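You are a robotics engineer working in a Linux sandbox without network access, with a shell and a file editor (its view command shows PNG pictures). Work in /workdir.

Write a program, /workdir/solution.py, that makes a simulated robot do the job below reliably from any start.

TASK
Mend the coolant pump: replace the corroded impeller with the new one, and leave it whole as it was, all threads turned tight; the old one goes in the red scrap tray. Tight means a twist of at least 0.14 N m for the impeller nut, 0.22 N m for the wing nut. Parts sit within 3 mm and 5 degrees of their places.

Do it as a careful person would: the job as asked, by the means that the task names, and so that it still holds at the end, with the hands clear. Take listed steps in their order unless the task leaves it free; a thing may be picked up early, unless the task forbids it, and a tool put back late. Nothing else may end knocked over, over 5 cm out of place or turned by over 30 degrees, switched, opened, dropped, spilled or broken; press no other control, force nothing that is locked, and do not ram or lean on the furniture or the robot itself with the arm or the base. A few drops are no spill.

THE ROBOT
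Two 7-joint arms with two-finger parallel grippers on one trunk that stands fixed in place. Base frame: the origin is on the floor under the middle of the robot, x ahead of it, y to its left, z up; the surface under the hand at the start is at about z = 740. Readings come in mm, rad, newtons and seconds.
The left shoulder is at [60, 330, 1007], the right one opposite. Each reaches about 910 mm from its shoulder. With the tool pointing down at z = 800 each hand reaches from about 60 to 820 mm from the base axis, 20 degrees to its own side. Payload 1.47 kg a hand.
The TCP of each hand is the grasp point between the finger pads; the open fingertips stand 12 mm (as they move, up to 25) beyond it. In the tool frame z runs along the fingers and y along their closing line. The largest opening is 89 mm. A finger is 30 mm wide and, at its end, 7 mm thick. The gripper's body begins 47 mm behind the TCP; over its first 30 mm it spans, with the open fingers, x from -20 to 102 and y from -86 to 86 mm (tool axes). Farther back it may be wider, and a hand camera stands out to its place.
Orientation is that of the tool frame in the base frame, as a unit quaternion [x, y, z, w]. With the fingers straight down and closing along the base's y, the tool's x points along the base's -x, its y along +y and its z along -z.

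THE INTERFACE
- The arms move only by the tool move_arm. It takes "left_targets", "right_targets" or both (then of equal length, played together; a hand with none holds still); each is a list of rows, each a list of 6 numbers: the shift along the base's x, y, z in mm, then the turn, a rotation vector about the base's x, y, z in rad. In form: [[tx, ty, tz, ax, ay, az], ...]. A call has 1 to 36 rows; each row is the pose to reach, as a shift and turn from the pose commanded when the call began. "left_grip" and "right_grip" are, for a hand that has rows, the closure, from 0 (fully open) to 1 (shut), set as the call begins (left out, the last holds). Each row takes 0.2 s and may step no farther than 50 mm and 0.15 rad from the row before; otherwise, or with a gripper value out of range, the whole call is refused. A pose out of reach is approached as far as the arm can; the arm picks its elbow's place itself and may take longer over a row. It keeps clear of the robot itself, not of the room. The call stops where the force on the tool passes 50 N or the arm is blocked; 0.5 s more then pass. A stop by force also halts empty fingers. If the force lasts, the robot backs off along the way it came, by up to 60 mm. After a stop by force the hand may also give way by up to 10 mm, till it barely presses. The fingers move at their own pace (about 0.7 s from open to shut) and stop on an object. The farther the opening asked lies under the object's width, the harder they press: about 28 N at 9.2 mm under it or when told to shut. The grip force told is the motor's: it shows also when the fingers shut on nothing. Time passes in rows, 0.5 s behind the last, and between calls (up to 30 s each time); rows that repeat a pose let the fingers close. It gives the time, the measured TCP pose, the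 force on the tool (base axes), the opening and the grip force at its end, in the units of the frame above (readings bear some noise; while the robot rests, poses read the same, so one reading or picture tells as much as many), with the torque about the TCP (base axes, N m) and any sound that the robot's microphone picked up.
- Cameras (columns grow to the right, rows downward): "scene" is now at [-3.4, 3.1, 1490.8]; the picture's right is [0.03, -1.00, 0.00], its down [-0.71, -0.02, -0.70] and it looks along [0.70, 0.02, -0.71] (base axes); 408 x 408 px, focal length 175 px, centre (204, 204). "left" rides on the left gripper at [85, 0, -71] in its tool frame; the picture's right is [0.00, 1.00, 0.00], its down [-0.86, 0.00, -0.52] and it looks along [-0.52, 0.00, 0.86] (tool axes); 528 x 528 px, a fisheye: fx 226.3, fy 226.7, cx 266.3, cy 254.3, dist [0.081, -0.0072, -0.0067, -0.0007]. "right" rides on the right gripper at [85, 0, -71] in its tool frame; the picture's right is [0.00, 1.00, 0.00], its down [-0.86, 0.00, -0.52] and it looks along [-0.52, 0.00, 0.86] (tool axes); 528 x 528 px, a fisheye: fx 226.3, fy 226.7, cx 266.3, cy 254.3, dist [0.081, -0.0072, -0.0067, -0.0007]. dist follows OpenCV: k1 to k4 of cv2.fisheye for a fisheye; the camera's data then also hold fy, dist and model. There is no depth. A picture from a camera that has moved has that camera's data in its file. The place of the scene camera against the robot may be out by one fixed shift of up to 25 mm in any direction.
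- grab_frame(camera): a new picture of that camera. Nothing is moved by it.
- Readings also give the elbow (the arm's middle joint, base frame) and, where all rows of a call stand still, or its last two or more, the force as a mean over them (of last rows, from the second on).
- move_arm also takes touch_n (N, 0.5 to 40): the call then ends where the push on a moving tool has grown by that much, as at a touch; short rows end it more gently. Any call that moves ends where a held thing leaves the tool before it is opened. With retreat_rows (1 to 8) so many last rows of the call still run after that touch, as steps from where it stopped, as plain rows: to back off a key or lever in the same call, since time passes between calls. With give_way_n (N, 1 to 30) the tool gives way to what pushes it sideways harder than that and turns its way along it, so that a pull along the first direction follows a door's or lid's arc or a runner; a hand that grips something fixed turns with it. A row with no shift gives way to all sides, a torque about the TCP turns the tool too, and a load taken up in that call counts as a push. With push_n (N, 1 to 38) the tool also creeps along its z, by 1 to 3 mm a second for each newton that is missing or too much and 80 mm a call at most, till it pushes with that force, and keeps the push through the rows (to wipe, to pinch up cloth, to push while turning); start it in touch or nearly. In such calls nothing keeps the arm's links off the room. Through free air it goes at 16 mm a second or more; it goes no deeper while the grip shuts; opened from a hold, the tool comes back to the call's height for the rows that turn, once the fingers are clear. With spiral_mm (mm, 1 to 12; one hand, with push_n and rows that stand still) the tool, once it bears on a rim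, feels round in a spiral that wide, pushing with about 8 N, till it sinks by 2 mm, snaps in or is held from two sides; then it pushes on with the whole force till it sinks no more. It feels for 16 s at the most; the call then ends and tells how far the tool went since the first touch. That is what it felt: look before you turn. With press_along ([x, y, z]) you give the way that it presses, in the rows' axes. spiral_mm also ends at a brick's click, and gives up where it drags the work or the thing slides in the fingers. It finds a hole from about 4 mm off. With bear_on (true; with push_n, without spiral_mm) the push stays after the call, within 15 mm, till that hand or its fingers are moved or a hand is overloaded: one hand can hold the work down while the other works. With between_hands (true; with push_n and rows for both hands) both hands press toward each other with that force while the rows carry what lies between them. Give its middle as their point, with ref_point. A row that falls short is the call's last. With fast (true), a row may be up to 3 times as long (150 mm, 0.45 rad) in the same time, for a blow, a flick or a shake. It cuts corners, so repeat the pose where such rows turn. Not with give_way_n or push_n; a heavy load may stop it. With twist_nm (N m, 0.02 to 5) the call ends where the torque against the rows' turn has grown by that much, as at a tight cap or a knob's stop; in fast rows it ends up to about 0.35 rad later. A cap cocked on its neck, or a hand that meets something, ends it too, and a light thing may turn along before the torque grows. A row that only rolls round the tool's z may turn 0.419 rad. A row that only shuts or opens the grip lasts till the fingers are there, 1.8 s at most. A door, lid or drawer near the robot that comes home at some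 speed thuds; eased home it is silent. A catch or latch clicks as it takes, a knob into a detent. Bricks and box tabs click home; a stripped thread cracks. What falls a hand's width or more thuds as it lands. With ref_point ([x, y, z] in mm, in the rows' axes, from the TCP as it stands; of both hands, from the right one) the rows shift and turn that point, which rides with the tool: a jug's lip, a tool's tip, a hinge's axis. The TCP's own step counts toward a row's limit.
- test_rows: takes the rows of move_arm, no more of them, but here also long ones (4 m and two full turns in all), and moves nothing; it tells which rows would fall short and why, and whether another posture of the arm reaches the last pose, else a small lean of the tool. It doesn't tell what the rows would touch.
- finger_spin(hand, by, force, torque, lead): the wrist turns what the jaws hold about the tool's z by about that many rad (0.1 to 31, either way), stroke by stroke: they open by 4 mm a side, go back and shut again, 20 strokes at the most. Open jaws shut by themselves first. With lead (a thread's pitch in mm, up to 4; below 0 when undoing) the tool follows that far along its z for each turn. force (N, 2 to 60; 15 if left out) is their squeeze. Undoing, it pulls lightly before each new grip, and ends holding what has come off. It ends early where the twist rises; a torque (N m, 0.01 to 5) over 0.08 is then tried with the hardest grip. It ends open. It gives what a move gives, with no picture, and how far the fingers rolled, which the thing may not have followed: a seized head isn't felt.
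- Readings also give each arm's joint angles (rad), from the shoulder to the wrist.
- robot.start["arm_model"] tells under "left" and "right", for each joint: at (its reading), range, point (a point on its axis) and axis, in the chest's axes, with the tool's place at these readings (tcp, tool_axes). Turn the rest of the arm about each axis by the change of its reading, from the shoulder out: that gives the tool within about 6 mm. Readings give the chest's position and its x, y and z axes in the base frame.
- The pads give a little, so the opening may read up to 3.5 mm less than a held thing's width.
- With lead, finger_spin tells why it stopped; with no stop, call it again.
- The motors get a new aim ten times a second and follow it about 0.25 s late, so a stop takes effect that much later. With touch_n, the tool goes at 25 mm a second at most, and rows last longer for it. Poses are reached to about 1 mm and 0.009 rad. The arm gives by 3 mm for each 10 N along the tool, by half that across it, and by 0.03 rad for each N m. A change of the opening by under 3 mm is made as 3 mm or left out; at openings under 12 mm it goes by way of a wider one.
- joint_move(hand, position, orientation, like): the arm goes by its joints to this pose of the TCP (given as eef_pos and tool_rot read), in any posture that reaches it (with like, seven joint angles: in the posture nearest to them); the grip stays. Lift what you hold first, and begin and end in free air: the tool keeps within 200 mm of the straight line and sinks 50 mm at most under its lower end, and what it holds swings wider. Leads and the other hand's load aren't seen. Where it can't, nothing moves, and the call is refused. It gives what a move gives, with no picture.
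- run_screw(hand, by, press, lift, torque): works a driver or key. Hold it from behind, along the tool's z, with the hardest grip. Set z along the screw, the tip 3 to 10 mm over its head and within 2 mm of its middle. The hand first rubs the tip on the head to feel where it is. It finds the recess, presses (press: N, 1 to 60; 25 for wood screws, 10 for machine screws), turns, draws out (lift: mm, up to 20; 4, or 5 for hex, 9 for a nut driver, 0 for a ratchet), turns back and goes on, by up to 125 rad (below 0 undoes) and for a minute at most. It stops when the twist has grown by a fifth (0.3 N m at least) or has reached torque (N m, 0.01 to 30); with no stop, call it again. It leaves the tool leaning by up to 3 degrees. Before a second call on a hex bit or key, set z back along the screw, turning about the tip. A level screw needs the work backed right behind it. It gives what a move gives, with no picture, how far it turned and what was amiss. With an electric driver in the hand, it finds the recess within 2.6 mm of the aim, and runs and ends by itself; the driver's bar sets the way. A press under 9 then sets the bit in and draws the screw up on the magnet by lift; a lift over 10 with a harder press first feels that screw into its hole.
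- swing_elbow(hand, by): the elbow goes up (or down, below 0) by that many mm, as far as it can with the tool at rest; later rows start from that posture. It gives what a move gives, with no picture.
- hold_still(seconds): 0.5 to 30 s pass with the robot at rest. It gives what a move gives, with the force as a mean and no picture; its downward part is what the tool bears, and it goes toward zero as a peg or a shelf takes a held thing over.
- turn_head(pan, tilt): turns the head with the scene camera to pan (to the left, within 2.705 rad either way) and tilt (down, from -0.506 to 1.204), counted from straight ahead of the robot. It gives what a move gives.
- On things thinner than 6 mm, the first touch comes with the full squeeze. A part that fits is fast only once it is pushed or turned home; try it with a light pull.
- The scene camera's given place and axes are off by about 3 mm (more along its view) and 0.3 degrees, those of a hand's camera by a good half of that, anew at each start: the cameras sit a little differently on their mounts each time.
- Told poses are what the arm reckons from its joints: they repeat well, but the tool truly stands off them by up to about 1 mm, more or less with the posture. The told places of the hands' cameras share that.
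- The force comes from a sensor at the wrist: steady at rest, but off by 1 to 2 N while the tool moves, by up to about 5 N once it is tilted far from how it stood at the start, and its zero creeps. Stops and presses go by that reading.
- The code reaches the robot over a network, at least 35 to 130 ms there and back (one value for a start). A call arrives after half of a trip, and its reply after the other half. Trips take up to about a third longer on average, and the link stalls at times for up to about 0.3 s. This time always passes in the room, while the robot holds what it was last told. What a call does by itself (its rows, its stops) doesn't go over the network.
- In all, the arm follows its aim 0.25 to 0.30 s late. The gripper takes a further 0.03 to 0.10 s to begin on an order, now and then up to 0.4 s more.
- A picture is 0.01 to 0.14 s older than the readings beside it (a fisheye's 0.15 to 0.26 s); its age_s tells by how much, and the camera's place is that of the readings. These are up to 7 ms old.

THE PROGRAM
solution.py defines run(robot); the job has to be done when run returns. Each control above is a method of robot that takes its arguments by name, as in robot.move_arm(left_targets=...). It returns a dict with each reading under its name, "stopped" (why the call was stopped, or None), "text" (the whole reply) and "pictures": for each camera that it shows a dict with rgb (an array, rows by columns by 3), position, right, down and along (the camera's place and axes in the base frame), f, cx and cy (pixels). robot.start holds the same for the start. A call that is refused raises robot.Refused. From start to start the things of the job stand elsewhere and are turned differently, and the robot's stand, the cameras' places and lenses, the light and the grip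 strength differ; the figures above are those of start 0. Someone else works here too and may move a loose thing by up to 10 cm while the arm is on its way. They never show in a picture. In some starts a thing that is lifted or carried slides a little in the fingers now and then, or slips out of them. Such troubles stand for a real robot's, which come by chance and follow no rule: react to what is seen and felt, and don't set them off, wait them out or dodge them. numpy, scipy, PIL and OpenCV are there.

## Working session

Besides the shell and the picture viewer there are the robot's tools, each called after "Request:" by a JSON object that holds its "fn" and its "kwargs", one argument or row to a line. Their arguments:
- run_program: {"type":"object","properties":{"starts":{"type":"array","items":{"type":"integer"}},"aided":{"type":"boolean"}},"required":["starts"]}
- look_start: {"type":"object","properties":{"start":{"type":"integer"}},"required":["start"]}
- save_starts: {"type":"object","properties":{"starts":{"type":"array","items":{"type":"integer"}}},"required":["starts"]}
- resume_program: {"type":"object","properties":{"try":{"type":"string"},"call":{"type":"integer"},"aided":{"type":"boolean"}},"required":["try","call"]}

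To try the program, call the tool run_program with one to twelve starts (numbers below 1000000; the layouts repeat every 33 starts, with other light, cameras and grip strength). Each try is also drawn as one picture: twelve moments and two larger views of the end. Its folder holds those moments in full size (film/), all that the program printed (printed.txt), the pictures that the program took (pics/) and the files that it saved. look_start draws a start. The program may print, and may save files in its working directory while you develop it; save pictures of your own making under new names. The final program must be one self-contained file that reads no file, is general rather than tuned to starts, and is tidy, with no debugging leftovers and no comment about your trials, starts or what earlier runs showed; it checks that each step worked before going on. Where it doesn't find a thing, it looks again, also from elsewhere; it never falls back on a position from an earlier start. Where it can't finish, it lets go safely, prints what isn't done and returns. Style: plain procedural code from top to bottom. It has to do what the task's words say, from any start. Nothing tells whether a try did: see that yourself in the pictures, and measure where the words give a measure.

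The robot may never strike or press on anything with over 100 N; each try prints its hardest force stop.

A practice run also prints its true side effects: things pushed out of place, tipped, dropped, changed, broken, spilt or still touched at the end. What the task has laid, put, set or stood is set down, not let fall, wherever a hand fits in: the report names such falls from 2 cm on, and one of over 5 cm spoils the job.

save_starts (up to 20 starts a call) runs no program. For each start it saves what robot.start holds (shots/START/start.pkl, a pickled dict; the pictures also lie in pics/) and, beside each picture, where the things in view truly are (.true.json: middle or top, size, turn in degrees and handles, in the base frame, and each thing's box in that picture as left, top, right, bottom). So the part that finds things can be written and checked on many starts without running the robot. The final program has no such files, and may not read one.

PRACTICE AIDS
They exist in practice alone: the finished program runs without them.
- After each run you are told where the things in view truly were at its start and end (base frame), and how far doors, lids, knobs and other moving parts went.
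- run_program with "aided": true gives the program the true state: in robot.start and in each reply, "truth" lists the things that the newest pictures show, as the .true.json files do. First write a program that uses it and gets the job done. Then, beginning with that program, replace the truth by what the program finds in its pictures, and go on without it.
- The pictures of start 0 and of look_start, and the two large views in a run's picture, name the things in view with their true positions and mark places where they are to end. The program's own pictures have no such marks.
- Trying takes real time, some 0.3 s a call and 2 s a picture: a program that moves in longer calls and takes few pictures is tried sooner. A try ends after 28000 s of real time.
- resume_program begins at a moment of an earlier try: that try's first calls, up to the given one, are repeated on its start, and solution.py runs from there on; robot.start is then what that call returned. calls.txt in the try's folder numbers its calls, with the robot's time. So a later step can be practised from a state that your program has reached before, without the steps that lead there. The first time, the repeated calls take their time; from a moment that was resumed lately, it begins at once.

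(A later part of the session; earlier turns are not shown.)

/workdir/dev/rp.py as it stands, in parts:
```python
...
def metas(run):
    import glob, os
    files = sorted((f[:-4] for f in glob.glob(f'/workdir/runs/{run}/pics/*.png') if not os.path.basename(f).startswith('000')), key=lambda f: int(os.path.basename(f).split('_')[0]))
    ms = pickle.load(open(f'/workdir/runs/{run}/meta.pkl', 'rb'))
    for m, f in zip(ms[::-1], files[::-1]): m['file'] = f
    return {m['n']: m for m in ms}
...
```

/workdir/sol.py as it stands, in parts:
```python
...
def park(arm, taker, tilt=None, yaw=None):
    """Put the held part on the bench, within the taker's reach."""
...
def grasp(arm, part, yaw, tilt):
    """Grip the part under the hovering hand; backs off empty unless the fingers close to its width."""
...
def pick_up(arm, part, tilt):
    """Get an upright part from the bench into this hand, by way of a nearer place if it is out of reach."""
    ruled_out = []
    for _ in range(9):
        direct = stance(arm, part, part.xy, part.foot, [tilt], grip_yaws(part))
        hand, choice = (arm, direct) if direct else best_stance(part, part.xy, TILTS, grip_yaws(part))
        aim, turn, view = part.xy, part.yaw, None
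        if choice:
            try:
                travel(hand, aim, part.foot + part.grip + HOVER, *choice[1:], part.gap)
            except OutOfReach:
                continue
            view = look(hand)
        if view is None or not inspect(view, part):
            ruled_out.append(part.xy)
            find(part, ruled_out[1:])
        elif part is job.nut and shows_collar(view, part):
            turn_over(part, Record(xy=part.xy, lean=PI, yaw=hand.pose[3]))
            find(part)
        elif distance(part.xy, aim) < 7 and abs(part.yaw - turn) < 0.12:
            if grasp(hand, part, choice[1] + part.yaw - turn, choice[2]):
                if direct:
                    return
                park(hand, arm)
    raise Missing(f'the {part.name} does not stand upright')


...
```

```bash
cd /workdir && grep -n ">> screw_on\|<< screw_on\|>> tighten\|<< tighten\|strokes" runs/042_start380/log.txt | cut -c1-120; n=$(grep -n ">> screw_on (right first\|>> screw_on (left first" runs/042_start380/log.txt | tail -1 | cut -d: -f1); sed -n "$n,\$p" runs/042_start380/log.txt | cut -c1-135 | awk 'NR<=8 || NR>=34' | head -42
```

```text
104:  << back_off(right first_wing_nut) = None strokes 12 home (584.96 10.19)
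166:  << back_off(right second_wing_nut) = None strokes 12 home (584.92 -110.00)
250:  << back_off(right impeller_nut) = None strokes 12 home (585.01 -49.99)
423:>> screw_on (right impeller_nut)
427:  << screw_on(right impeller_nut) = False 
669:>> screw_on (right impeller_nut)
708:>> tighten (right impeller_nut 0.1)
719:  << tighten(right impeller_nut) = True 
721:  << screw_on(right impeller_nut) = True 
796:>> screw_on (right second_wing_nut)
835:>> tighten (right second_wing_nut 0.4)
848:  << tighten(right second_wing_nut) = True 
850:  << screw_on(right second_wing_nut) = True 
884:>> screw_on (right first_wing_nut)
926:>> tighten (right first_wing_nut 0.4)
940:  << tighten(right first_wing_nut) = True 
942:  << screw_on(right first_wing_nut) = True 
>> screw_on (right first_wing_nut)
#641 t1024 r n8 to4 p(584.8 10.1 859.2) y-1.57 l0.002 F(1.1 0.3 -3.4) M(0.05 -0.07 0.00) g16.0 j7-0.9 STOP:stopped in row 6 (right hand
#642 t1027 r n11 p(584.8 9.7 859.5) y1.58 l0.004 F(-0.7 -0.8 0.4) M(-0.06 -0.01 0.06) g16.0 j72.0  
#643 t1028 r n2 p(584.8 9.6 859.5) y1.58 l0.004 F(2.7 1.7 -6.2) M(0.00 -0.10 0.01) g16.0 j72.0  
#644 t1029 r n1 p(584.8 9.6 859.5) y1.58 l0.004 F(0.3 0.3 -2.4) M(-0.04 -0.03 0.01) g16.0 j72.0  
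#645 t1030 r n1 G50 p(585.1 9.8 860.6) y1.58 l0.004 F(-0.2 0.4 -0.2) M(-0.05 -0.02 0.01) g49.6 j72.0  
#646 t1033 r n9 G50 p(584.5 10.8 860.5) y-1.56 l0.002 F(-0.2 0.0 0.1) M(0.02 -0.02 0.01) g50.0 j7-1.0  
#647 t1034 r n1 G0 p(585.0 10.4 860.2) y-1.57 l0.002 F(1.8 0.5 0.4) M(0.02 -0.06 -0.01) g16.0 j7-1.0  
#673 t1094 r n9 G50 p(584.2 11.3 854.8) y-1.57 l0.003 F(-0.3 0.4 0.3) M(-0.04 -0.02 0.02) g49.6 j7-0.9  
#674 t1095 r n1 G0 p(585.0 11.0 854.7) y-1.57 l0.003 F(2.6 1.0 0.3) M(-0.01 -0.04 0.01) g16.0 j7-0.9  
#675 t1101 r n19 tw0.12 p(585.0 9.2 854.2) y1.57 l0.008 F(0.7 -2.3 0.9) M(-0.04 0.03 0.05) g16.0 j72.0  
#676 t1104 r n9 G50 p(584.7 10.5 854.5) y-1.57 l0.003 F(-0.2 0.2 0.6) M(-0.02 0.00 0.02) g49.6 j7-0.9  
#677 t1105 r n1 G0 p(585.1 10.3 853.2) y-1.57 l0.000 F(-0.3 0.1 0.0) M(-0.03 -0.04 0.02) g16.0 j7-0.9  
#678 t1109 r n19 tw0.12 p(585.2 9.8 852.9) y1.57 l0.004 F(1.6 -0.6 0.3) M(-0.04 0.04 0.05) g16.0 j72.0  
#679 t1112 r n9 G50 p(584.4 9.8 854.0) y-1.57 l0.002 F(-0.5 0.2 -0.1) M(-0.03 -0.06 0.02) g49.6 j7-0.9  
#680 t1113 r n1 G0 p(585.0 10.1 853.9) y-1.57 l0.002 F(-0.1 0.3 0.5) M(-0.05 -0.02 0.01) g16.0 j7-0.9  
#681 t1116 r n19 tw0.12 p(584.8 9.9 853.8) y-2.83 l0.004 F(-2.1 -0.9 0.8) M(-0.04 0.02 -0.02) g16.0 j70.2 STOP:stopped in row 9 (right 
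>> tighten (right first_wing_nut 0.4)
#682 t1117 r n1 p(584.8 10.0 853.8) y-2.88 l0.006 F(-0.7 0.1 0.2) M(-0.03 -0.02 0.06) g16.0 j70.3  
#683 t1118 r n1 p(584.9 10.0 853.8) y-2.94 l0.006 F(0.3 0.0 0.4) M(-0.04 0.06 0.15) g16.0 j70.3  
#684 t1118 r n1 p(585.0 10.0 853.8) y-3.00 l0.006 F(0.0 -0.1 0.3) M(-0.02 -0.01 0.15) g16.0 j70.4  
#685 t1119 r n1 p(585.0 10.0 853.8) y-3.06 l0.004 F(-0.5 0.0 0.7) M(-0.04 -0.06 0.15) g15.6 j70.4  
#686 t1120 r n1 p(585.0 10.0 853.8) y-3.12 l0.004 F(-0.1 -0.2 0.4) M(0.03 -0.03 0.18) g15.6 j70.5  
#687 t1121 r n1 p(585.0 10.0 853.8) y3.11 l0.004 F(-0.5 0.1 0.1) M(-0.04 -0.04 0.19) g15.6 j70.6  
#688 t1122 r n1 p(585.1 10.0 853.8) y3.04 l0.004 F(0.0 0.0 0.2) M(0.01 0.02 0.18) g16.0 j70.6  
#689 t1123 r n1 p(585.0 10.0 853.8) y2.98 l0.004 F(-0.8 -0.6 0.9) M(-0.16 0.05 0.13) g16.0 j70.7  
#690 t1124 r n1 p(585.0 10.0 853.8) y2.93 l0.004 F(-0.3 -0.1 0.3) M(-0.06 -0.02 0.23) g16.0 j70.7  
#691 t1124 r n1 p(585.0 10.0 853.8) y2.87 l0.004 F(0.1 0.3 0.1) M(-0.01 0.02 0.30) g16.0 j70.8  
#692 t1125 r n1 p(585.0 10.0 853.8) y2.81 l0.004 F(-0.6 -0.7 0.1) M(0.01 -0.07 0.35) g16.0 j70.8  
#693 t1126 r n1 p(585.0 10.0 853.8) y2.75 l0.004 F(-0.7 -0.9 1.3) M(-0.05 0.13 0.38) g16.0 j70.9  
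#694 t1127 r n1 p(585.0 10.0 853.8) y2.69 l0.004 F(0.0 0.5 0.0) M(-0.05 -0.25 0.40) g16.0 j70.9  
  << tighten(right first_wing_nut) = True 
#695 t1128 r n1 G50 p(585.0 10.0 853.8) y2.67 l0.004 F(0.0 0.3 0.2) M(-0.03 0.02 0.02) g50.0 j71.0  
  << screw_on(right first_wing_nut) = True 
#696 t1129 r n2 p(585.3 9.9 899.2) y2.67 l0.004 F(-0.3 -0.1 -0.1) M(0.02 -0.02 0.02) g50.0 j71.0  
#697 t1130 r n2 p(585.6 9.7 969.4) y2.67 l0.004 F(-0.2 0.2 0.3) M(-0.03 0.00 0.01) g50.0 j71.0  
#698 t1133 r n1 p(330.8 -379.6 1030.7) y3.14 l0.003 F(-0.2 0.1 0.1) M(0.00 -0.01 0.01) g50.0 j70.1  
==== STEP 12 check the work (call 698, t1133)
#699 test_rows ok
#700 t1138 r n12 G89 p(584.5 -50.9 899.4) y3.14 l0.000 F(-0.2 -0.1 -0.2) M(0.01 -0.02 0.02) g88.8 j70.5  
#701 t1140 r n2 p(584.4 -51.1 898.3) y3.14 l0.000 F(0.1 0.5 0.1) M(-0.07 0.03 0.02) g88.8 j70.5  
#702 t1140 r n2 p(584.5 -50.0 899.1) y3.14 l0.000 F(-0.1 0.5 0.3) M(-0.07 0.00 0.01) g88.8 j70.5  
```

```bash
cd /workdir && sed -n '/>> fetch (right new_impeller/,/>> offer/p' runs/042_start385/log.txt | grep -v "test_rows\|pic \|match" | cut -c1-150 | head -60
```

```text
>> fetch (right new_impeller)
#240 t436 l n1 p(329.7 379.8 1029.8) y-3.14 l0.002 F(0.0 0.1 -0.3) M(-0.02 -0.01 0.01) g88.7 j70.1  
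#242 t438 r n6 G36 p(329.8 -380.0 1030.2) y1.25 l0.004 F(0.1 -0.2 -0.1) M(0.00 0.00 0.03) g35.9 j71.7  
#243 t442 r n10 p(561.3 -135.8 901.0) y1.25 l0.000 F(0.1 -0.1 -0.2) M(-0.01 0.01 0.02) g35.9 j72.4  
#244 t443 r n3 p(560.4 -136.5 824.5) y1.26 l0.002 F(0.1 0.1 0.0) M(-0.02 0.01 0.01) g35.9 j72.4  
#245 t445 r n2 p(561.0 -134.1 823.6) y1.25 l0.000 F(0.2 0.0 0.1) M(-0.02 0.02 0.01) g35.9 j72.4  
  << measure(new_impeller) = (557.35 -138.46 0.00) 
  << inspect(new_impeller) = True (557.4 -138.5) T(557 -139 753) y5.0 t0
>> grasp (right new_impeller -5.0 0.0)
#247 t445 r n1 p(558.0 -137.1 823.6) y1.25 l0.000 F(0.0 -0.1 -0.2) M(0.00 -0.01 0.02) g35.9 j72.4  
#248 t448 r n9 to4 p(557.9 -137.0 783.5) y1.25 l0.002 F(0.3 0.3 1.0) M(0.00 0.04 0.02) g35.9 j72.4 STOP:stopped in row 9 (right hand): the force on th
#249 t449 r n3 G36 p(557.2 -137.1 823.4) y1.25 l0.000 F(-0.3 -0.2 -0.4) M(0.00 -0.05 0.01) g35.9 j72.4  
  << grasp(right new_impeller) = False 
#250 t450 r n2 G36 p(557.8 -137.3 823.2) y1.25 l0.000 F(-0.3 0.0 -0.2) M(-0.03 -0.04 0.02) g35.9 j72.4  
#251 t451 r n2 p(557.7 -138.1 824.3) y1.25 l0.000 F(0.1 -0.3 0.1) M(0.03 0.02 0.02) g35.9 j72.4  
  << measure(new_impeller) = (557.56 -138.33 0.00) 
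  << inspect(new_impeller) = True (557.6 -138.3) T(557 -139 753) y5.0 t0
>> grasp (right new_impeller -5.0 0.0)
#253 t452 r n1 p(557.7 -138.1 824.4) y1.25 l0.000 F(0.1 0.0 0.0) M(-0.01 0.01 0.02) g35.9 j72.4  
#254 t454 r n9 to4 p(557.3 -138.8 783.5) y1.25 l0.003 F(0.1 -0.1 0.9) M(0.03 0.06 0.02) g35.9 j72.4 STOP:stopped in row 9 (right hand): the force on t
#255 t456 r n3 G36 p(557.5 -138.4 823.0) y1.25 l0.000 F(0.3 -0.1 -0.5) M(0.00 0.04 0.01) g35.9 j72.4  
  << grasp(right new_impeller) = False 
#256 t457 r n2 G36 p(557.8 -138.4 823.7) y1.25 l0.000 F(0.0 -0.3 -0.5) M(0.03 0.00 0.01) g35.9 j72.4  
  << measure(new_impeller) = (557.49 -138.64 0.00) 
  << inspect(new_impeller) = True (557.5 -138.6) T(557 -139 753) y5.0 t0
>> grasp (right new_impeller -5.0 0.0)
#258 t457 r n1 p(557.8 -138.4 823.7) y1.25 l0.000 F(-0.2 -0.1 -0.5) M(0.01 -0.04 0.02) g35.9 j72.4  
#259 t460 r n9 to4 p(557.8 -137.8 783.3) y1.25 l0.003 F(0.0 -0.6 0.7) M(0.07 0.03 0.03) g35.9 j72.4 STOP:stopped in row 9 (right hand): the force on t
#260 t461 r n3 G36 p(557.1 -138.8 823.0) y1.25 l0.003 F(-0.3 -0.1 -0.6) M(-0.01 -0.05 0.03) g35.9 j72.4  
  << grasp(right new_impeller) = False 
#261 t462 r n2 G36 p(557.6 -138.6 823.3) y1.25 l0.000 F(-0.4 -0.1 -0.3) M(0.00 -0.07 0.01) g35.9 j72.4  
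  << measure(new_impeller) = (557.42 -138.72 0.00) 
  << inspect(new_impeller) = True (557.4 -138.7) T(557 -139 753) y5.0 t0
>> grasp (right new_impeller -5.0 0.0)
#263 t463 r n1 p(557.5 -138.6 823.3) y1.25 l0.000 F(-0.1 -0.1 -0.2) M(0.00 -0.03 0.01) g35.9 j72.4  
#264 t466 r n9 to4 p(558.2 -138.9 783.5) y1.25 l0.003 F(0.1 0.0 -0.2) M(-0.01 0.00 0.02) g35.9 j72.4 STOP:stopped in row 9 (right hand): the force on 
#265 t467 r n3 G36 p(557.6 -138.5 823.3) y1.25 l0.000 F(0.0 -0.1 0.1) M(0.00 -0.02 0.02) g35.9 j72.4  
  << grasp(right new_impeller) = False 
#266 t468 r n2 G36 p(557.5 -138.5 823.1) y1.25 l0.000 F(0.0 -0.1 0.2) M(0.01 -0.01 0.01) g35.9 j72.4  
  << measure(new_impeller) = (557.58 -138.57 0.00) 
  << inspect(new_impeller) = True (557.6 -138.6) T(557 -139 753) y5.0 t0
>> grasp (right new_impeller -5.0 0.0)
#268 t469 r n1 p(557.5 -138.5 823.2) y1.25 l0.000 F(-0.2 -0.1 0.0) M(0.01 -0.03 0.01) g35.9 j72.4  
#269 t471 r n9 to4 p(557.6 -139.3 783.4) y1.25 l0.003 F(0.0 -0.1 0.2) M(-0.01 -0.02 0.02) g35.9 j72.4 STOP:stopped in row 9 (right hand): the force on
#270 t472 r n3 G36 p(557.1 -138.7 823.5) y1.25 l0.000 F(-0.2 -0.1 -0.3) M(-0.01 -0.03 0.01) g35.9 j72.4  
  << grasp(right new_impeller) = False 
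#271 t473 r n2 G36 p(557.6 -138.7 823.5) y1.25 l0.000 F(-0.2 0.1 -0.3) M(-0.04 -0.03 0.01) g35.9 j72.4  
  << measure(new_impeller) = (557.38 -138.69 0.00) 
  << inspect(new_impeller) = True (557.4 -138.7) T(557 -139 753) y5.0 t0
>> grasp (right new_impeller -5.0 0.0)
#273 t474 r n1 p(557.5 -138.7 823.5) y1.25 l0.000 F(0.3 0.0 -0.4) M(-0.01 0.03 0.01) g35.9 j72.4  
#274 t477 r n9 to4 p(557.2 -138.8 783.4) y1.25 l0.002 F(-0.1 -0.1 0.1) M(0.00 -0.03 0.01) g35.9 j72.4 STOP:stopped in row 9 (right hand): the force on
#275 t478 r n3 G36 p(557.3 -138.9 823.3) y1.25 l0.000 F(-0.2 -0.3 -0.4) M(0.02 -0.02 0.01) g35.9 j72.4  
  << grasp(right new_impeller) = False 
#276 t479 r n2 G36 p(557.6 -138.6 823.4) y1.25 l0.000 F(0.1 -0.3 -0.3) M(0.04 0.00 0.01) g35.9 j72.4  
  << measure(new_impeller) = (557.39 -138.46 0.00) 
  << inspect(new_impeller) = True (557.4 -138.5) T(557 -139 753) y5.0 t0
>> grasp (right new_impeller -5.0 0.0)
#278 t480 r n1 p(557.6 -138.6 823.4) y1.25 l0.000 F(0.1 -0.5 -0.2) M(0.05 0.01 0.00) g35.9 j72.4  
#279 t482 r n9 to4 p(557.7 -138.4 783.4) y1.25 l0.003 F(0.0 -0.4 1.1) M(0.00 0.06 0.02) g35.9 j72.4 STOP:stopped in row 9 (right hand): the force on t
```

```bash
cd /workdir && sed -n '/^#279 /,/>> offer/p' runs/042_start385/log.txt | grep -v "test_rows\|pic \|match\|measure" | cut -c1-150 | tail -32; grep -n "#246\|#252" runs/042_start385/log.txt; ls runs/042_start385/pics | grep "^24[0-9]\|^25[0-9]"; grep -c "grasp.* = False" runs/03[3-9]_*/log.txt runs/04[0-2]_*/log.txt | grep -v ":0"
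```

```text
>> park (right right 0.0)
  << free_spot(right right) = ((434.77 -289.64) -5.03) 
>> set_down (right (434.8 -289.6) 740.0 -5.0 0.0)
#299 t510 r n4 p(557.0 -139.4 899.7) y1.25 l0.003 F(0.0 -0.5 -1.7) M(0.06 0.00 0.01) g56.8 j72.3  
#300 t512 r n5 p(434.2 -289.4 899.1) y1.25 l0.002 F(0.1 -0.6 -1.7) M(0.08 0.03 0.01) g56.8 j72.0  
#301 t513 r n3 p(434.4 -290.0 823.5) y1.25 l0.002 F(0.3 -0.1 -1.5) M(0.00 0.04 0.01) g56.8 j72.0  
#302 t515 r n6 to4 p(434.8 -290.4 795.9) y1.25 l0.002 F(-0.3 -0.2 -1.7) M(0.01 -0.05 0.01) g56.8 j72.0  
#303 t520 r n19 to3 p(435.1 -290.0 761.7) y1.25 l0.002 F(0.0 -0.4 -0.2) M(0.04 0.02 0.01) g56.8 j72.0 STOP:stopped in row 19 (right hand): the force o
#304 t520 r n1 G67 p(435.1 -290.0 761.7) y1.25 l0.002 F(0.0 0.0 -0.4) M(-0.01 0.00 0.00) g66.3 j72.0  
#305 t521 r n2 p(434.3 -289.4 823.3) y1.25 l0.002 F(-0.4 -0.5 -0.5) M(0.08 -0.05 0.01) g66.3 j72.0  
  << set_down(right) = True 
  << park(right right) = None 
>> find (new_impeller)
>> search (new_impeller ())
#307 t522 r n2 p(435.0 -289.4 899.5) y1.25 l0.002 F(0.3 0.1 -0.3) M(-0.02 0.04 0.01) g66.3 j72.0  
#308 t524 r n3 p(349.1 -289.5 949.0) y1.25 l0.002 F(0.3 -0.2 -0.4) M(0.02 0.05 0.01) g66.3 j72.0  
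#309 t525 r n5 p(350.2 -289.4 949.7) y-3.14 l0.002 F(0.4 -0.4 0.3) M(0.05 0.05 0.01) g66.3 j70.3  
#310 t526 r n2 p(350.1 -289.3 949.7) y3.14 l0.004 F(0.0 -0.3 -0.3) M(0.04 0.00 0.00) g66.3 j70.3  
  << spot(new_impeller) = True (434.3 -289.6) T(435 -291 753) y4.0 t0
  << search(new_impeller) = None 
  << find(new_impeller) = None 
#313 t528 r n2 G36 p(350.0 -289.3 949.6) y-3.08 l0.004 F(-0.1 -0.4 -0.5) M(0.06 -0.03 0.01) g36.5 j70.2  
#314 t529 r n3 p(434.2 -289.5 898.9) y-3.08 l0.002 F(0.1 -0.4 -0.4) M(0.06 0.00 0.00) g36.5 j70.1  
#315 t530 r n3 p(434.4 -289.8 823.6) y-3.08 l0.000 F(-0.2 -0.2 -0.2) M(0.04 -0.03 0.00) g36.5 j70.1  
  << inspect(new_impeller) = True (434.2 -291.5) T(435 -291 753) y4.0 t0
>> grasp (right new_impeller -3.1 0.0)
#317 t531 r n1 p(433.8 -292.0 823.4) y-3.08 l0.000 F(0.0 -0.2 -0.3) M(0.02 -0.01 0.01) g36.5 j70.1  
#318 t533 r n9 to4 p(434.1 -291.7 778.5) y-3.08 l0.000 F(0.2 -0.3 -0.3) M(0.04 0.03 0.02) g36.5 j70.0  
#319 t534 r n1 G0 p(433.9 -291.8 778.4) y-3.08 l0.000 F(0.1 -0.3 -0.5) M(0.07 0.02 0.01) g18.8 j7-0.0  
  << grasp(right new_impeller) = True 
  << fetch(right new_impeller) = None 
>> offer (right new_impeller -1.6 (0.0 0.0) False)
328:#246 pic right
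340:#252 pic right
runs/033_start302/log.txt:1
runs/037_start342/log.txt:1
runs/038_start343/log.txt:1
runs/038_start345/log.txt:14
runs/038_start347/log.txt:14
runs/040_start352/log.txt:2
runs/041_start352/log.txt:3
runs/041_start355/log.txt:5
runs/042_start383/log.txt:8
runs/042_start385/log.txt:9
runs/042_start386/log.txt:1
```

```bash
cd /workdir/dev && cat > t18.py <<'EOF'
from rp import *
ims = []
for run, n in (('042_start385', 252), ('042_start383', None)):
    ms = metas(run)
    if n is None:
        n = [k for k, m in ms.items() if 'fetch' in m['who'] or 'pick_up' in m['who']][1]
    print(run, n, [(t['name'], t.get('centre') or t.get('top'), t.get('tilt')) for t in ms[n]['truth']])
    ims.append(cv2.imread(ms[n]['file'] + '.png'))
cv2.imwrite('o.png', np.hstack(ims))
EOF
python3 t18.py; cd ..; sed -n '/>> recover/,/==== STEP 7/p' runs/042_start383/log.txt | grep -v "test_rows\|pic \|match\|measure" | cut -c1-150 | awk 'NR>8 && NR<26'; sed -n '/^#284 /,/^#299 /p' runs/042_start385/log.txt | cut -c1-140 | tail -14; grep -B3 "grasp.* = False" runs/042_start386/log.txt | cut -c1-140
```

```text
042_start385 252 [('new impeller', [557.0, -139.0, 753.0], 0), ('pump cover', [537.0, -49.0, 764.0], 6), ('impeller nut', [415.0, -110.0, 747.0], 0), ('wing nut', [455.0, -188.0, 750.0], 0), ('wing nut', [535.0, -249.0, 750.0], 0), ('corroded impeller', [601.0, 108.0, 757.0], 0), ('red scrap tray', [605.0, 104.0, 744.0], None), ('scrap tray', [605.0, 104.0, 752.0], 0), ('leaflet', [872.0, 78.0, 873.0], 0)]
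042_start383 244 [('new impeller', [468.0, 1.0, 753.0], 0), ('pump cover', [406.0, 379.0, 758.0], 0), ('impeller nut', [306.0, 239.0, 747.0], 0), ('wing nut', [405.0, 240.0, 750.0], 0), ('wing nut', [345.0, 161.0, 750.0], 0), ('corroded impeller', [633.0, 333.0, 756.0], 180), ('red scrap tray', [657.0, 332.0, 744.0], None), ('scrap tray', [657.0, 332.0, 752.0], 0), ('leaflet', [817.0, 16.0, 873.0], 0)]
  << spot(corroded_impeller) = True (629.2 334.2) T(633 333 756) y-161.0 t180
  << search(corroded_impeller) = None 
  << find(corroded_impeller) = None 
  << recover(left corroded_impeller) = None 
  << tray_place(left) = ((669.69 332.37) 2.56 0.00) 
>> fetch (left corroded_impeller 0.0)
#233 t430 l n5 G36 p(591.2 335.6 949.9) y1.65 l0.006 F(-0.1 -0.8 -0.5) M(0.14 -0.02 -0.01) g36.0 j7-1.7  
#234 t432 l n2 p(629.2 333.3 900.8) y1.65 l0.003 F(-0.5 -0.1 -0.3) M(0.03 -0.08 -0.01) g36.0 j7-1.7  
#235 t433 l n3 p(628.4 333.9 828.6) y1.65 l0.006 F(-0.6 0.0 -0.1) M(0.02 -0.09 -0.01) g36.0 j7-1.8  
  << inspect(corroded_impeller) = True (632.1 333.3) T(633 333 756) y-161.0 t180
>> grasp (left corroded_impeller 1.6 0.0)
#237 t435 l n1 p(631.6 333.1 828.4) y1.65 l0.003 F(-0.3 -0.6 -0.2) M(0.11 -0.05 0.00) g36.0 j7-1.8  
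#238 t438 l n9 to4 p(631.5 333.2 793.8) y1.65 l0.003 F(-0.1 -0.1 0.2) M(0.08 -0.01 -0.01) g36.0 j7-1.8 STOP:stopped in row 9 (left hand): the force on
#239 t438 l n2 G36 p(631.3 333.3 828.2) y1.65 l0.003 F(-0.9 -0.6 -0.9) M(0.10 -0.11 -0.02) g36.0 j7-1.8  
  << grasp(left corroded_impeller) = False 
#241 t440 l n2 p(631.6 334.0 900.4) y1.65 l0.006 F(-0.4 -0.1 -0.2) M(0.04 -0.07 -0.01) g36.0 j7-1.7  
#242 t442 l n9 G36 p(632.0 333.3 900.4) y-1.50 l0.007 F(-0.8 -0.4 -0.4) M(0.10 -0.13 -0.02) g36.0 j71.1  
#290 t495 r n3 G36 p(557.4 -138.8 824.0) y1.25 l0.003 F(0.4 0.1 0.0) M(-0.02 0.04 0.00) g35.9 j72.3  
  << grasp(right new_impeller) = False 
#291 t496 r n3 p(557.8 -138.7 900.1) y1.25 l0.000 F(0.0 -0.2 -0.3) M(0.02 -0.01 0.00) g35.9 j72.3  
#292 t498 r n4 G80 p(557.4 -138.8 822.6) y1.25 l0.000 F(0.2 -0.3 -0.2) M(0.02 0.02 0.02) g80.0 j72.3  
#293 t500 r n9 to4 p(557.6 -138.9 782.2) y1.25 l0.000 F(-0.3 0.1 -0.1) M(-0.03 -0.04 0.01) g80.0 j72.4  
#294 t505 r n19 to3 p(557.7 -138.7 755.4) y1.25 l0.000 F(0.5 -0.1 0.1) M(0.01 0.06 0.01) g80.0 j72.4 STOP:stopped in row 19 (right hand): th
#295 t506 r n1 p(557.5 -138.9 757.5) y1.25 l0.000 F(0.1 -0.3 -0.4) M(0.03 0.01 0.02) g80.0 j72.4  
#296 t507 r n1 G0 p(558.2 -137.8 761.6) y1.25 l0.000 F(-2.6 -0.5 7.1) M(0.05 0.20 -0.06) g56.8 j72.4  
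#297 t509 r n5 to10 p(557.6 -139.1 777.9) y1.25 l0.000 F(0.3 -0.7 -2.4) M(0.07 0.01 0.01) g56.8 j72.4  
>> park (right right 0.0)
  << free_spot(right right) = ((434.77 -289.64) -5.03) 
>> set_down (right (434.8 -289.6) 740.0 -5.0 0.0)
#298 test_rows ok
#299 t510 r n4 p(557.0 -139.4 899.7) y1.25 l0.003 F(0.0 -0.5 -1.7) M(0.06 0.00 0.01) g56.8 j72.3  
#437 t768 r n9 to4 p(405.6 -191.5 766.7) y1.62 l0.002 F(-0.1 -0.1 -0.1) M(0.02 -0.02 0.00) g50.1 j72.0  
#438 t769 r n1 G0 p(405.7 -191.4 766.9) y1.62 l0.002 F(-0.2 -0.2 0.0) M(0.03 -0.03 0.01) g0.0 j72.0  
#439 t771 r n3 G50 p(405.4 -191.7 812.3) y1.62 l0.003 F(-0.2 -0.3 -0.3) M(0.05 -0.04 0.00) g50.1 j71.9  
  << grasp(right first_wing_nut) = False 
```

View /workdir/dev/o.png

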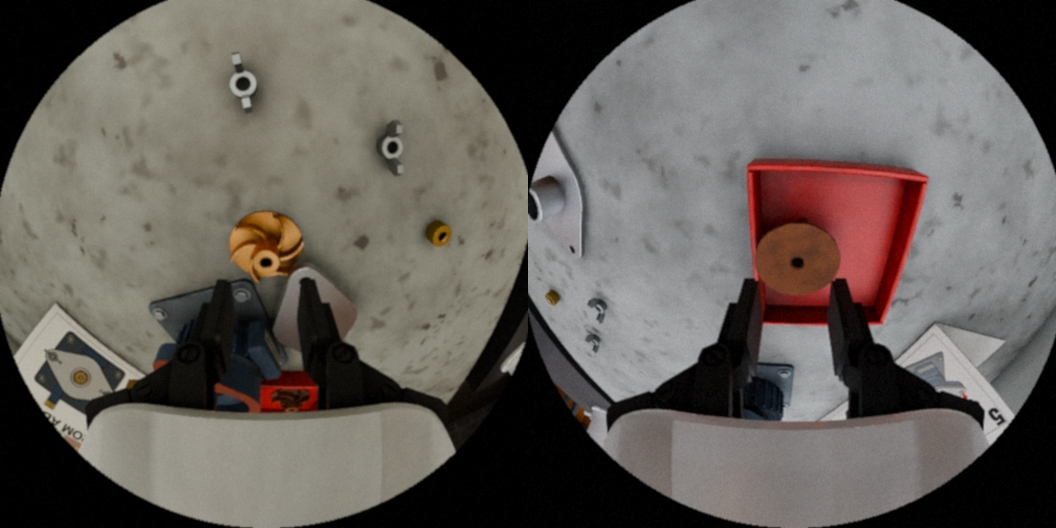

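```bash
cd /workdir && python3 - <<'EOF'
s = open('sol.py').read()
old = '''    ruled_out = []
    for _ in range(9):
        direct ='''
new = '''    ruled_out, fumbles = [], 0
    for _ in range(9):
        if fumbles == 3:
            break
        direct ='''
assert old in s
s = s.replace(old, new)
old = '''            if grasp(hand, part, choice[1] + part.yaw - turn, choice[2]):
                if direct:
                    return
                park(hand, arm)
'''
new = '''            if not grasp(hand, part, choice[1] + part.yaw - turn, choice[2]):
                fumbles += 1
            elif direct:
                return
            else:
                park(hand, arm)
'''
assert old in s
s = s.replace(old, new)
open('sol.py', 'w').write(s)
EOF
cp sol.py dev/sol_v7.py; cat sol.py dev/debug.py > solution.py && python3 -c "import solution"
```

```text
(no output)
```

Request:
{"fn": "run_program", "kwargs": {
  "starts": [392,393,394,395,396,397,398,399,400,401,402,403],
  "aided": true
}}

```text
start 392: the program ran to its end; ended at 943 s after 533 calls; force stops 0; side effects: none; picture: runs/043_start392/film.png
truly, at the start (base frame, mm): new impeller middle [670.0, -5.0, 753.0], turned -136.0 degrees; pump cover middle [585.0, 100.0, 837.0], turned -90.0 degrees; wing nut middle [585.0, 160.0, 836.0], turned -90.0 degrees; wing nut middle [585.0, 40.0, 836.0], turned -90.0 degrees; red scrap tray top [670.0, 330.0, 744.0], turned -90.0 degrees; scrap tray middle [670.0, 330.0, 752.0], turned -90.0 degrees
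truly, at the end (base frame, mm): pump cover middle [586.0, 100.0, 837.0], turned -90.0 degrees; impeller nut middle [585.0, 100.0, 837.0], turned -177.0 degrees; wing nut middle [585.0, 160.0, 836.0], turned 95.0 degrees; wing nut middle [585.0, 40.0, 836.0], turned 101.0 degrees; corroded impeller middle [671.0, 330.0, 757.0], turned -99.0 degrees; red scrap tray top [670.0, 330.0, 744.0], turned -90.0 degrees; scrap tray middle [670.0, 330.0, 752.0], turned -90.0 degrees
The new impeller slipped out of the fingers.
The pump is mended and the corroded impeller lies in the scrap tray.

start 393: the program ran to its end; ended at 1279 s after 868 calls; force stops 0; side effects: none; picture: runs/043_start393/film.png
truly, at the start (base frame, mm): new impeller middle [677.0, 103.0, 753.0], turned -166.0 degrees; pump cover middle [585.0, 50.0, 837.0], turned -90.0 degrees; wing nut middle [585.0, 110.0, 836.0], turned -90.0 degrees; wing nut middle [585.0, -10.0, 836.0], turned -90.0 degrees; red scrap tray top [670.0, 280.0, 744.0], turned -90.0 degrees; scrap tray middle [670.0, 280.0, 752.0], turned -90.0 degrees
truly, at the end (base frame, mm): pump cover middle [585.0, 51.0, 837.0], turned -90.0 degrees; impeller nut middle [585.0, 50.0, 837.0], turned 177.0 degrees; wing nut middle [585.0, 110.0, 836.0], turned 102.0 degrees; wing nut middle [585.0, -10.0, 836.0], turned 95.0 degrees; corroded impeller middle [672.0, 280.0, 757.0], turned -93.0 degrees; red scrap tray top [670.0, 280.0, 744.0], turned -90.0 degrees
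The first wing nut slipped out of the fingers.
The pump is mended and the corroded impeller lies in the scrap tray.

start 394: the program ran to its end; ended at 974 s after 602 calls; force stops 0; side effects: none; picture: runs/043_start394/film.png
truly, at the start (base frame, mm): new impeller middle [745.0, -231.0, 753.0], turned -11.0 degrees; pump cover middle [635.0, 50.0, 837.0], turned -90.0 degrees; wing nut middle [635.0, 110.0, 836.0], turned -90.0 degrees; wing nut middle [635.0, -10.0, 836.0], turned -90.0 degrees; red scrap tray top [720.0, 280.0, 744.0], turned -90.0 degrees; scrap tray middle [720.0, 280.0, 752.0], turned -90.0 degrees
truly, at the end (base frame, mm): pump cover middle [635.0, 50.0, 837.0], turned -90.0 degrees; impeller nut middle [635.0, 50.0, 837.0], turned 30.0 degrees; wing nut middle [635.0, 110.0, 836.0], turned 94.0 degrees; wing nut middle [635.0, -10.0, 836.0], turned 102.0 degrees; corroded impeller middle [721.0, 284.0, 757.0], turned -96.0 degrees; red scrap tray top [720.0, 280.0, 744.0], turned -90.0 degrees
The impeller nut slipped out of the fingers.
The pump is mended and the corroded impeller lies in the scrap tray.

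start 395: the program ran to its end; ended at 889 s after 507 calls; force stops 0; side effects: none; picture: runs/043_start395/film.png
truly, at the start (base frame, mm): new impeller middle [560.0, -134.0, 753.0], turned -114.0 degrees; pump cover middle [585.0, 0.0, 837.0], turned -90.0 degrees; wing nut middle [585.0, 60.0, 836.0], turned -90.0 degrees; wing nut middle [585.0, -60.0, 836.0], turned -90.0 degrees; red scrap tray top [559.0, 150.0, 744.0], turned 91.0 degrees; scrap tray middle [559.0, 150.0, 752.0], turned 91.0 degrees
truly, at the end (base frame, mm): pump cover middle [586.0, 0.0, 837.0], turned -90.0 degrees; impeller nut middle [585.0, 0.0, 837.0], turned -178.0 degrees; wing nut middle [585.0, 60.0, 836.0], turned 101.0 degrees; wing nut middle [585.0, -60.0, 836.0], turned 100.0 degrees; corroded impeller middle [555.0, 150.0, 757.0], turned 48.0 degrees; red scrap tray top [559.0, 150.0, 744.0], turned 91.0 degrees; scrap tray middle [559.0, 150.0, 752.0], turned 91.0 degrees
The pump is mended and the corroded impeller lies in the scrap tray.

start 396: the program ran to its end; ended at 512 s after 295 calls; force stops 0; side effects: none; picture: runs/043_start396/film.png
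truly, at the start (base frame, mm): new impeller middle [598.0, -156.0, 753.0], turned -14.0 degrees; pump cover middle [685.0, -100.0, 837.0], turned -90.0 degrees; wing nut middle [685.0, -40.0, 836.0], turned -90.0 degrees; wing nut middle [685.0, -160.0, 836.0], turned -90.0 degrees; red scrap tray top [676.0, 54.0, 744.0], turned -49.0 degrees
truly, at the end (base frame, mm): new impeller middle [598.0, -156.0, 753.0], turned -14.0 degrees; pump cover middle [558.0, -111.0, 765.0], turned -96.0 degrees; impeller nut middle [425.0, -200.0, 747.0], turned -94.0 degrees; wing nut middle [506.0, -241.0, 750.0], turned -96.0 degrees; wing nut middle [585.0, -301.0, 750.0], turned -96.0 degrees; corroded impeller middle [676.0, 58.0, 757.0], turned -56.0 degrees; red scrap tray top [676.0, 54.0, 744.0], turned -49.0 degrees
The cover slipped out of the fingers.
Stopped: the new impeller lies where no hand gets at it.
Not done: fit the new impeller; tighten the impeller nut; fit the cover; tighten one wing nut; tighten the other wing nut; check the work.

start 397: the program ran to its end; ended at 1027 s after 563 calls; force stops 0; side effects: none; picture: runs/043_start397/film.png
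truly, at the start (base frame, mm): new impeller middle [680.0, -156.0, 753.0], turned -177.0 degrees; pump cover middle [585.0, 50.0, 837.0], turned -90.0 degrees; wing nut middle [585.0, 110.0, 836.0], turned -90.0 degrees; wing nut middle [585.0, -10.0, 836.0], turned -90.0 degrees; red scrap tray top [583.0, 196.0, 744.0], turned 159.0 degrees; scrap tray middle [583.0, 196.0, 752.0], turned 159.0 degrees
truly, at the end (base frame, mm): pump cover middle [585.0, 49.0, 837.0], turned -90.0 degrees; impeller nut middle [585.0, 50.0, 837.0], turned 176.0 degrees; wing nut middle [585.0, 110.0, 836.0], turned 96.0 degrees; wing nut middle [585.0, -10.0, 836.0], turned 97.0 degrees; corroded impeller middle [583.0, 202.0, 757.0], turned 32.0 degrees; red scrap tray top [583.0, 196.0, 744.0], turned 159.0 degrees; scrap tray middle [583.0, 196.0, 752.0], turned 159.0 degrees
The pump is mended and the corroded impeller lies in the scrap tray.

start 398: the program ran to its end; ended at 891 s after 508 calls; force stops 0; side effects: none; picture: runs/043_start398/film.png
truly, at the start (base frame, mm): new impeller middle [632.0, -209.0, 753.0], turned -175.0 degrees; pump cover middle [585.0, -100.0, 837.0], turned -90.0 degrees; impeller nut middle [585.0, -100.0, 837.0], turned -90.0 degrees; wing nut middle [585.0, -40.0, 836.0], turned -90.0 degrees; wing nut middle [585.0, -160.0, 836.0], turned -90.0 degrees; red scrap tray top [565.0, 54.0, 744.0], turned -50.0 degrees; scrap tray middle [565.0, 54.0, 752.0], turned -50.0 degrees
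truly, at the end (base frame, mm): new impeller middle [585.0, -100.0, 818.0], turned 154.0 degrees; pump cover middle [585.0, -100.0, 837.0], turned -90.0 degrees; impeller nut middle [585.0, -100.0, 837.0], turned 155.0 degrees; wing nut middle [585.0, -40.0, 836.0], turned 98.0 degrees; wing nut middle [585.0, -160.0, 836.0], turned 101.0 degrees; corroded impeller middle [567.0, 56.0, 757.0], turned 37.0 degrees; red scrap tray top [565.0, 54.0, 744.0], turned -50.0 degrees
The pump is mended and the corroded impeller lies in the scrap tray.

start 399: the program ran to its end; ended at 1010 s after 577 calls; force stops 0; side effects: none; picture: runs/043_start399/film.png
truly, at the start (base frame, mm): new impeller middle [652.0, -196.0, 753.0], turned -87.0 degrees; pump cover middle [635.0, 0.0, 837.0], turned -90.0 degrees; wing nut middle [635.0, 60.0, 836.0], turned -90.0 degrees; wing nut middle [635.0, -60.0, 836.0], turned -90.0 degrees; red scrap tray top [603.0, 155.0, 744.0], turned 70.0 degrees; scrap tray middle [603.0, 155.0, 752.0], turned 70.0 degrees
truly, at the end (base frame, mm): pump cover middle [635.0, 0.0, 837.0], turned -90.0 degrees; impeller nut middle [635.0, 0.0, 837.0], turned -88.0 degrees; wing nut middle [635.0, 60.0, 836.0], turned 96.0 degrees; wing nut middle [635.0, -60.0, 836.0], turned 91.0 degrees; corroded impeller middle [603.0, 156.0, 757.0], turned 46.0 degrees; red scrap tray top [603.0, 155.0, 744.0], turned 70.0 degrees
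The impeller nut slipped out of the fingers.
The pump is mended and the corroded impeller lies in the scrap tray.

start 400: the program ran to its end; ended at 954 s after 562 calls; force stops 0; side effects: none; picture: runs/043_start400/film.png
truly, at the start (base frame, mm): new impeller middle [747.0, -65.0, 753.0], turned 123.0 degrees; pump cover middle [585.0, -50.0, 837.0], turned -90.0 degrees; impeller nut middle [585.0, -50.0, 837.0], turned -90.0 degrees; wing nut middle [585.0, 10.0, 836.0], turned -90.0 degrees; wing nut middle [585.0, -110.0, 836.0], turned -90.0 degrees; red scrap tray top [670.0, 180.0, 744.0], turned -90.0 degrees
truly, at the end (base frame, mm): pump cover middle [586.0, -50.0, 837.0], turned -90.0 degrees; impeller nut middle [585.0, -50.0, 837.0], turned 167.0 degrees; wing nut middle [585.0, 10.0, 836.0], turned 88.0 degrees; wing nut middle [585.0, -110.0, 836.0], turned -8.0 degrees; corroded impeller middle [674.0, 180.0, 757.0], turned 46.0 degrees; red scrap tray top [670.0, 180.0, 744.0], turned -90.0 degrees
The pump is mended and the corroded impeller lies in the scrap tray.

start 401: the program ran to its end; ended at 1133 s after 696 calls; force stops 0; side effects: none; picture: runs/043_start401/film.png
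truly, at the start (base frame, mm): new impeller middle [659.0, -214.0, 753.0], turned 80.0 degrees; pump cover middle [585.0, -50.0, 837.0], turned -90.0 degrees; impeller nut middle [585.0, -50.0, 837.0], turned -90.0 degrees; wing nut middle [585.0, 10.0, 836.0], turned -90.0 degrees; wing nut middle [585.0, -110.0, 836.0], turned -90.0 degrees; red scrap tray top [670.0, 180.0, 744.0], turned -90.0 degrees; scrap tray middle [670.0, 180.0, 752.0], turned -90.0 degrees
truly, at the end (base frame, mm): pump cover middle [586.0, -50.0, 837.0], turned -90.0 degrees; impeller nut middle [585.0, -50.0, 837.0], turned 163.0 degrees; wing nut middle [585.0, 10.0, 836.0], turned 103.0 degrees; wing nut middle [585.0, -110.0, 836.0], turned 104.0 degrees; corroded impeller middle [668.0, 184.0, 757.0], turned -125.0 degrees; red scrap tray top [670.0, 180.0, 744.0], turned -90.0 degrees
The first wing nut slipped out of the fingers.
The pump is mended and the corroded impeller lies in the scrap tray.

start 402: the program ran to its end; ended at 1042 s after 647 calls; force stops 0; side effects: none; picture: runs/043_start402/film.png
truly, at the start (base frame, mm): new impeller middle [728.0, -168.0, 753.0], turned 4.0 degrees; pump cover middle [635.0, -50.0, 837.0], turned -90.0 degrees; wing nut middle [635.0, 10.0, 836.0], turned -90.0 degrees; wing nut middle [635.0, -110.0, 836.0], turned -90.0 degrees; red scrap tray top [720.0, 180.0, 744.0], turned -90.0 degrees
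truly, at the end (base frame, mm): pump cover middle [635.0, -49.0, 837.0], turned -90.0 degrees; impeller nut middle [635.0, -50.0, 837.0], turned 166.0 degrees; wing nut middle [635.0, 10.0, 836.0], turned -77.0 degrees; wing nut middle [635.0, -110.0, 836.0], turned 102.0 degrees; corroded impeller middle [720.0, 183.0, 757.0], turned -131.0 degrees; red scrap tray top [720.0, 180.0, 744.0], turned -90.0 degrees
The first wing nut slipped out of the fingers.
The pump is mended and the corroded impeller lies in the scrap tray.

start 403: the program ran to its end; ended at 667 s after 459 calls; force stops 0; side effects: none; picture: runs/043_start403/film.png
truly, at the start (base frame, mm): new impeller middle [696.0, -188.0, 753.0], turned -115.0 degrees; pump cover middle [685.0, -50.0, 837.0], turned -90.0 degrees; wing nut middle [685.0, 10.0, 836.0], turned -90.0 degrees; wing nut middle [685.0, -110.0, 836.0], turned -90.0 degrees; red scrap tray top [724.0, 101.0, 744.0], turned 53.0 degrees; scrap tray middle [724.0, 101.0, 752.0], turned 53.0 degrees
truly, at the end (base frame, mm): new impeller middle [696.0, -188.0, 753.0], turned -115.0 degrees; pump cover middle [407.0, -90.0, 758.0], turned -90.0 degrees; impeller nut middle [545.0, -269.0, 747.0], turned -95.0 degrees; wing nut middle [506.0, 90.0, 750.0], turned -97.0 degrees; wing nut middle [505.0, -189.0, 750.0], turned -95.0 degrees; corroded impeller middle [432.0, -266.0, 752.0], turned -64.0 degrees; red scrap tray top [724.0, 101.0, 744.0], turned 53.0 degrees
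The corroded impeller slipped out of the fingers.
Stopped: the scrap tray is out of reach.
Not done: put it in the scrap tray; fit the new impeller; tighten the impeller nut; fit the cover; tighten one wing nut; tighten the other wing nut; check the work.
```

```bash
cd /workdir && sed -n '/>> recover/,$p' runs/043_start403/log.txt | grep -v "pic \|match\|measure\|test_rows ok" | cut -c1-210 | grep -v "^#[0-9]* t[0-9].*j7[-0-9.]*  $" | head -60; echo; grep -n -B12 ">> recover" runs/043_start403/log.txt | cut -c1-170 | tail -14
```

```text
>> recover (right corroded_impeller)
>> find (corroded_impeller)
>> search (corroded_impeller ())
  << spot(corroded_impeller) = False (684.4 -49.2) T(687 -48 846) y-95.0 t17
  << spot(corroded_impeller) = False (684.4 -49.2) T(687 -48 846) y-95.0 t17
  << spot(corroded_impeller) = False (684.4 -49.2) T(687 -48 846) y-95.0 t17
  << spot(corroded_impeller) = False (684.4 -49.2) T(687 -48 846) y-95.0 t17
  << spot(corroded_impeller) = False (684.4 -49.2) T(687 -48 846) y-95.0 t17
  << spot(corroded_impeller) = False (684.4 -49.2) T(687 -48 846) y-95.0 t17
  << spot(corroded_impeller) = False (684.4 -49.2) T(687 -48 846) y-95.0 t17
  << spot(corroded_impeller) = False (684.4 -49.2) T(687 -48 846) y-95.0 t17
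  << spot(corroded_impeller) = False (684.4 -49.2) T(687 -48 846) y-95.0 t17
  << spot(corroded_impeller) = False (684.4 -49.2) T(687 -48 846) y-95.0 t17
  << spot(corroded_impeller) = False (684.4 -49.2) 
#315 t514 r n5 to10 p(676.2 -11.1 845.9) y1.84 l0.020 F(3.1 2.5 -0.3) M(-0.40 -0.08 -0.67) g23.1 j71.7 STOP:stopped in row 4 (right hand): the force on the tool changed 
>> park (right right 0.0)
  << free_spot(right right) = ((424.80 -270.04) -1.78) 
>> set_down (right (424.8 -270.0) 740.0 -1.8 0.0)
#356 t574 r n19 to3 p(424.2 -270.3 777.2) y-1.78 l0.003 F(0.3 -0.1 -1.4) M(0.00 0.05 0.00) g46.0 j7-1.2 STOP:stopped in row 13 (right hand): the force on the tool change 
  << set_down(right) = True 
  << park(right right) = None 
>> find (corroded_impeller)
>> search (corroded_impeller ())
  << spot(corroded_impeller) = True (442.0 -291.7) T(441 -290 752) y-112.0 t180
  << search(corroded_impeller) = None 
  << find(corroded_impeller) = None 
  << recover(right corroded_impeller) = None 
  << park(right left) = None 
  << tray_place(left) = ((716.06 102.26) 3.99 0.00) 
>> fetch (left corroded_impeller 0.0)
  << inspect(corroded_impeller) = True (414.0 -287.7) T(355 -281 752) y-106.0 t180
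  << inspect(corroded_impeller) = False (414.0 -287.7) T(352 -281 752) y-106.0 t180
>> find (corroded_impeller ())
>> search (corroded_impeller ())
  << spot(corroded_impeller) = True (347.8 -280.5) T(352 -281 752) y-106.0 t180
  << search(corroded_impeller) = None 
  << find(corroded_impeller) = None 
#384 test_rows left hand would fall short: row 4, 5, 6 (row 4: the arm would meet the other arm; short by 9.0 mm and 0.0 rad; no clear posture reaches the last pose from here; it does with the tool turned by [-
#386 test_rows left hand would fall short: row 4, 5, 6 (row 4: the arm would meet the other arm; short by 8.0 mm and 0.0 rad; no clear posture reaches the last pose from here; it does with the tool turned by [-
#387 test_rows left hand would fall short: row 4, 5, 6 (row 4: the arm would meet the other arm; short by 8.0 mm and 0.0 rad; no clear posture reaches the last pose from here; it does with the tool turned by [-
#389 test_rows left hand would fall short: row 4, 5, 6 (row 4: the arm would meet the other arm; short by 8.0 mm and 0.0 rad; no clear posture reaches the last pose from here; it does with the tool turned by [-
#390 test_rows left hand would fall short: row 4, 5, 6 (row 4: the arm would meet the other arm; short by 8.0 mm and 0.0 rad; no clear posture reaches the last pose from here; it does with the tool turned by [-
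#392 test_rows left hand would fall short: row 4, 5, 6 (row 4: the arm would meet the other arm; short by 8.0 mm and 0.0 rad; no clear posture reaches the last pose from here; it does with the tool turned by [-
#393 test_rows left hand would fall short: row 5, 6, 7 (row 5: the arm would meet the other arm; short by 9.0 mm and 0.0 rad; no clear posture reaches the last pose from here; it does with the tool turned by [-
#395 test_rows left hand would fall short: row 5, 6, 7 (row 5: the arm would meet the other arm; short by 9.0 mm and 0.0 rad; no clear posture reaches the last pose from here; it does with the tool turned by [-
  << inspect(corroded_impeller) = True (351.6 -281.1) T(352 -281 752) y-106.0 t180
>> grasp (right corroded_impeller -3.1 0.0)
#403 t606 r n9 to4 p(352.0 -280.9 789.8) y-3.08 l0.003 F(0.5 -0.3 1.3) M(0.00 0.05 0.01) g36.3 j70.2 STOP:stopped in row 9 (right hand): the force on the tool changed 
  << grasp(right corroded_impeller) = False 
  << inspect(corroded_impeller) = False (351.6 -281.1) T(352 -281 752) y-106.0 t180
>> find (corroded_impeller ((351.6 -281.1)))
>> search (corroded_impeller ((351.6 -281.1)))
  << spot(corroded_impeller) = False (351.6 -281.1) T(352 -281 752) y-106.0 t180
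  << spot(corroded_impeller) = True (354.1 -300.9) T(352 -281 752) y-106.0 t180
  << search(corroded_impeller) = None 
  << find(corroded_impeller) = None 
  << inspect(corroded_impeller) = True (351.6 -280.7) T(352 -281 752) y-106.0 t180
  << fetch(left corroded_impeller) = None 
  << tray_place(right) = ((716.06 102.26) -2.56 0.35) 
  << spot_tray() = True (721.5 100.6) A12826 [724.0, 101.0, 744.0]

325-#241 t432 r n8 p(684.9 -49.5 868.5) y-1.57 l0.002 F(-0.7 0.4 -6.7) M(-0.01 0.10 -0.05) g18.9 j7-0.9  
326-#242 t434 r n8 p(685.1 -49.5 874.5) y1.57 l0.003 F(-0.4 -1.4 -3.8) M(-0.05 0.06 -0.02) g18.9 j72.1  
327-#243 t436 r n8 p(684.4 -48.9 880.5) y-1.57 l0.002 F(0.9 -0.5 -1.9) M(0.03 0.05 -0.01) g18.9 j7-0.9  
328-#244 t439 r n8 p(684.9 -50.1 884.3) y1.57 l0.002 F(0.2 -0.3 -1.7) M(0.03 0.04 0.01) g18.9 j72.1  
329-==== STEP 6 put it in the scrap tray (call 244, t439)
330-  << tray_place(right) = None 
331-  << tray_place(left) = ((716.06 102.26) 3.99 0.00) 
332->> park (right left)
333-  << free_spot(right left) = ((404.80 69.96) -4.77) 
334->> set_down (right (404.8 70.0) 740.0 -4.8 0.0)
335-#245 test_rows ok
336-#246 t440 r n1 p(684.4 -49.2 901.5) y1.57 l0.004 F(0.3 0.0 -0.5) M(-0.01 0.04 -0.01) g0.0 j72.1 STOP:stopped in row 1 (right hand): the held thing left the tool; 
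337:>> recover (right corroded_impeller)
```

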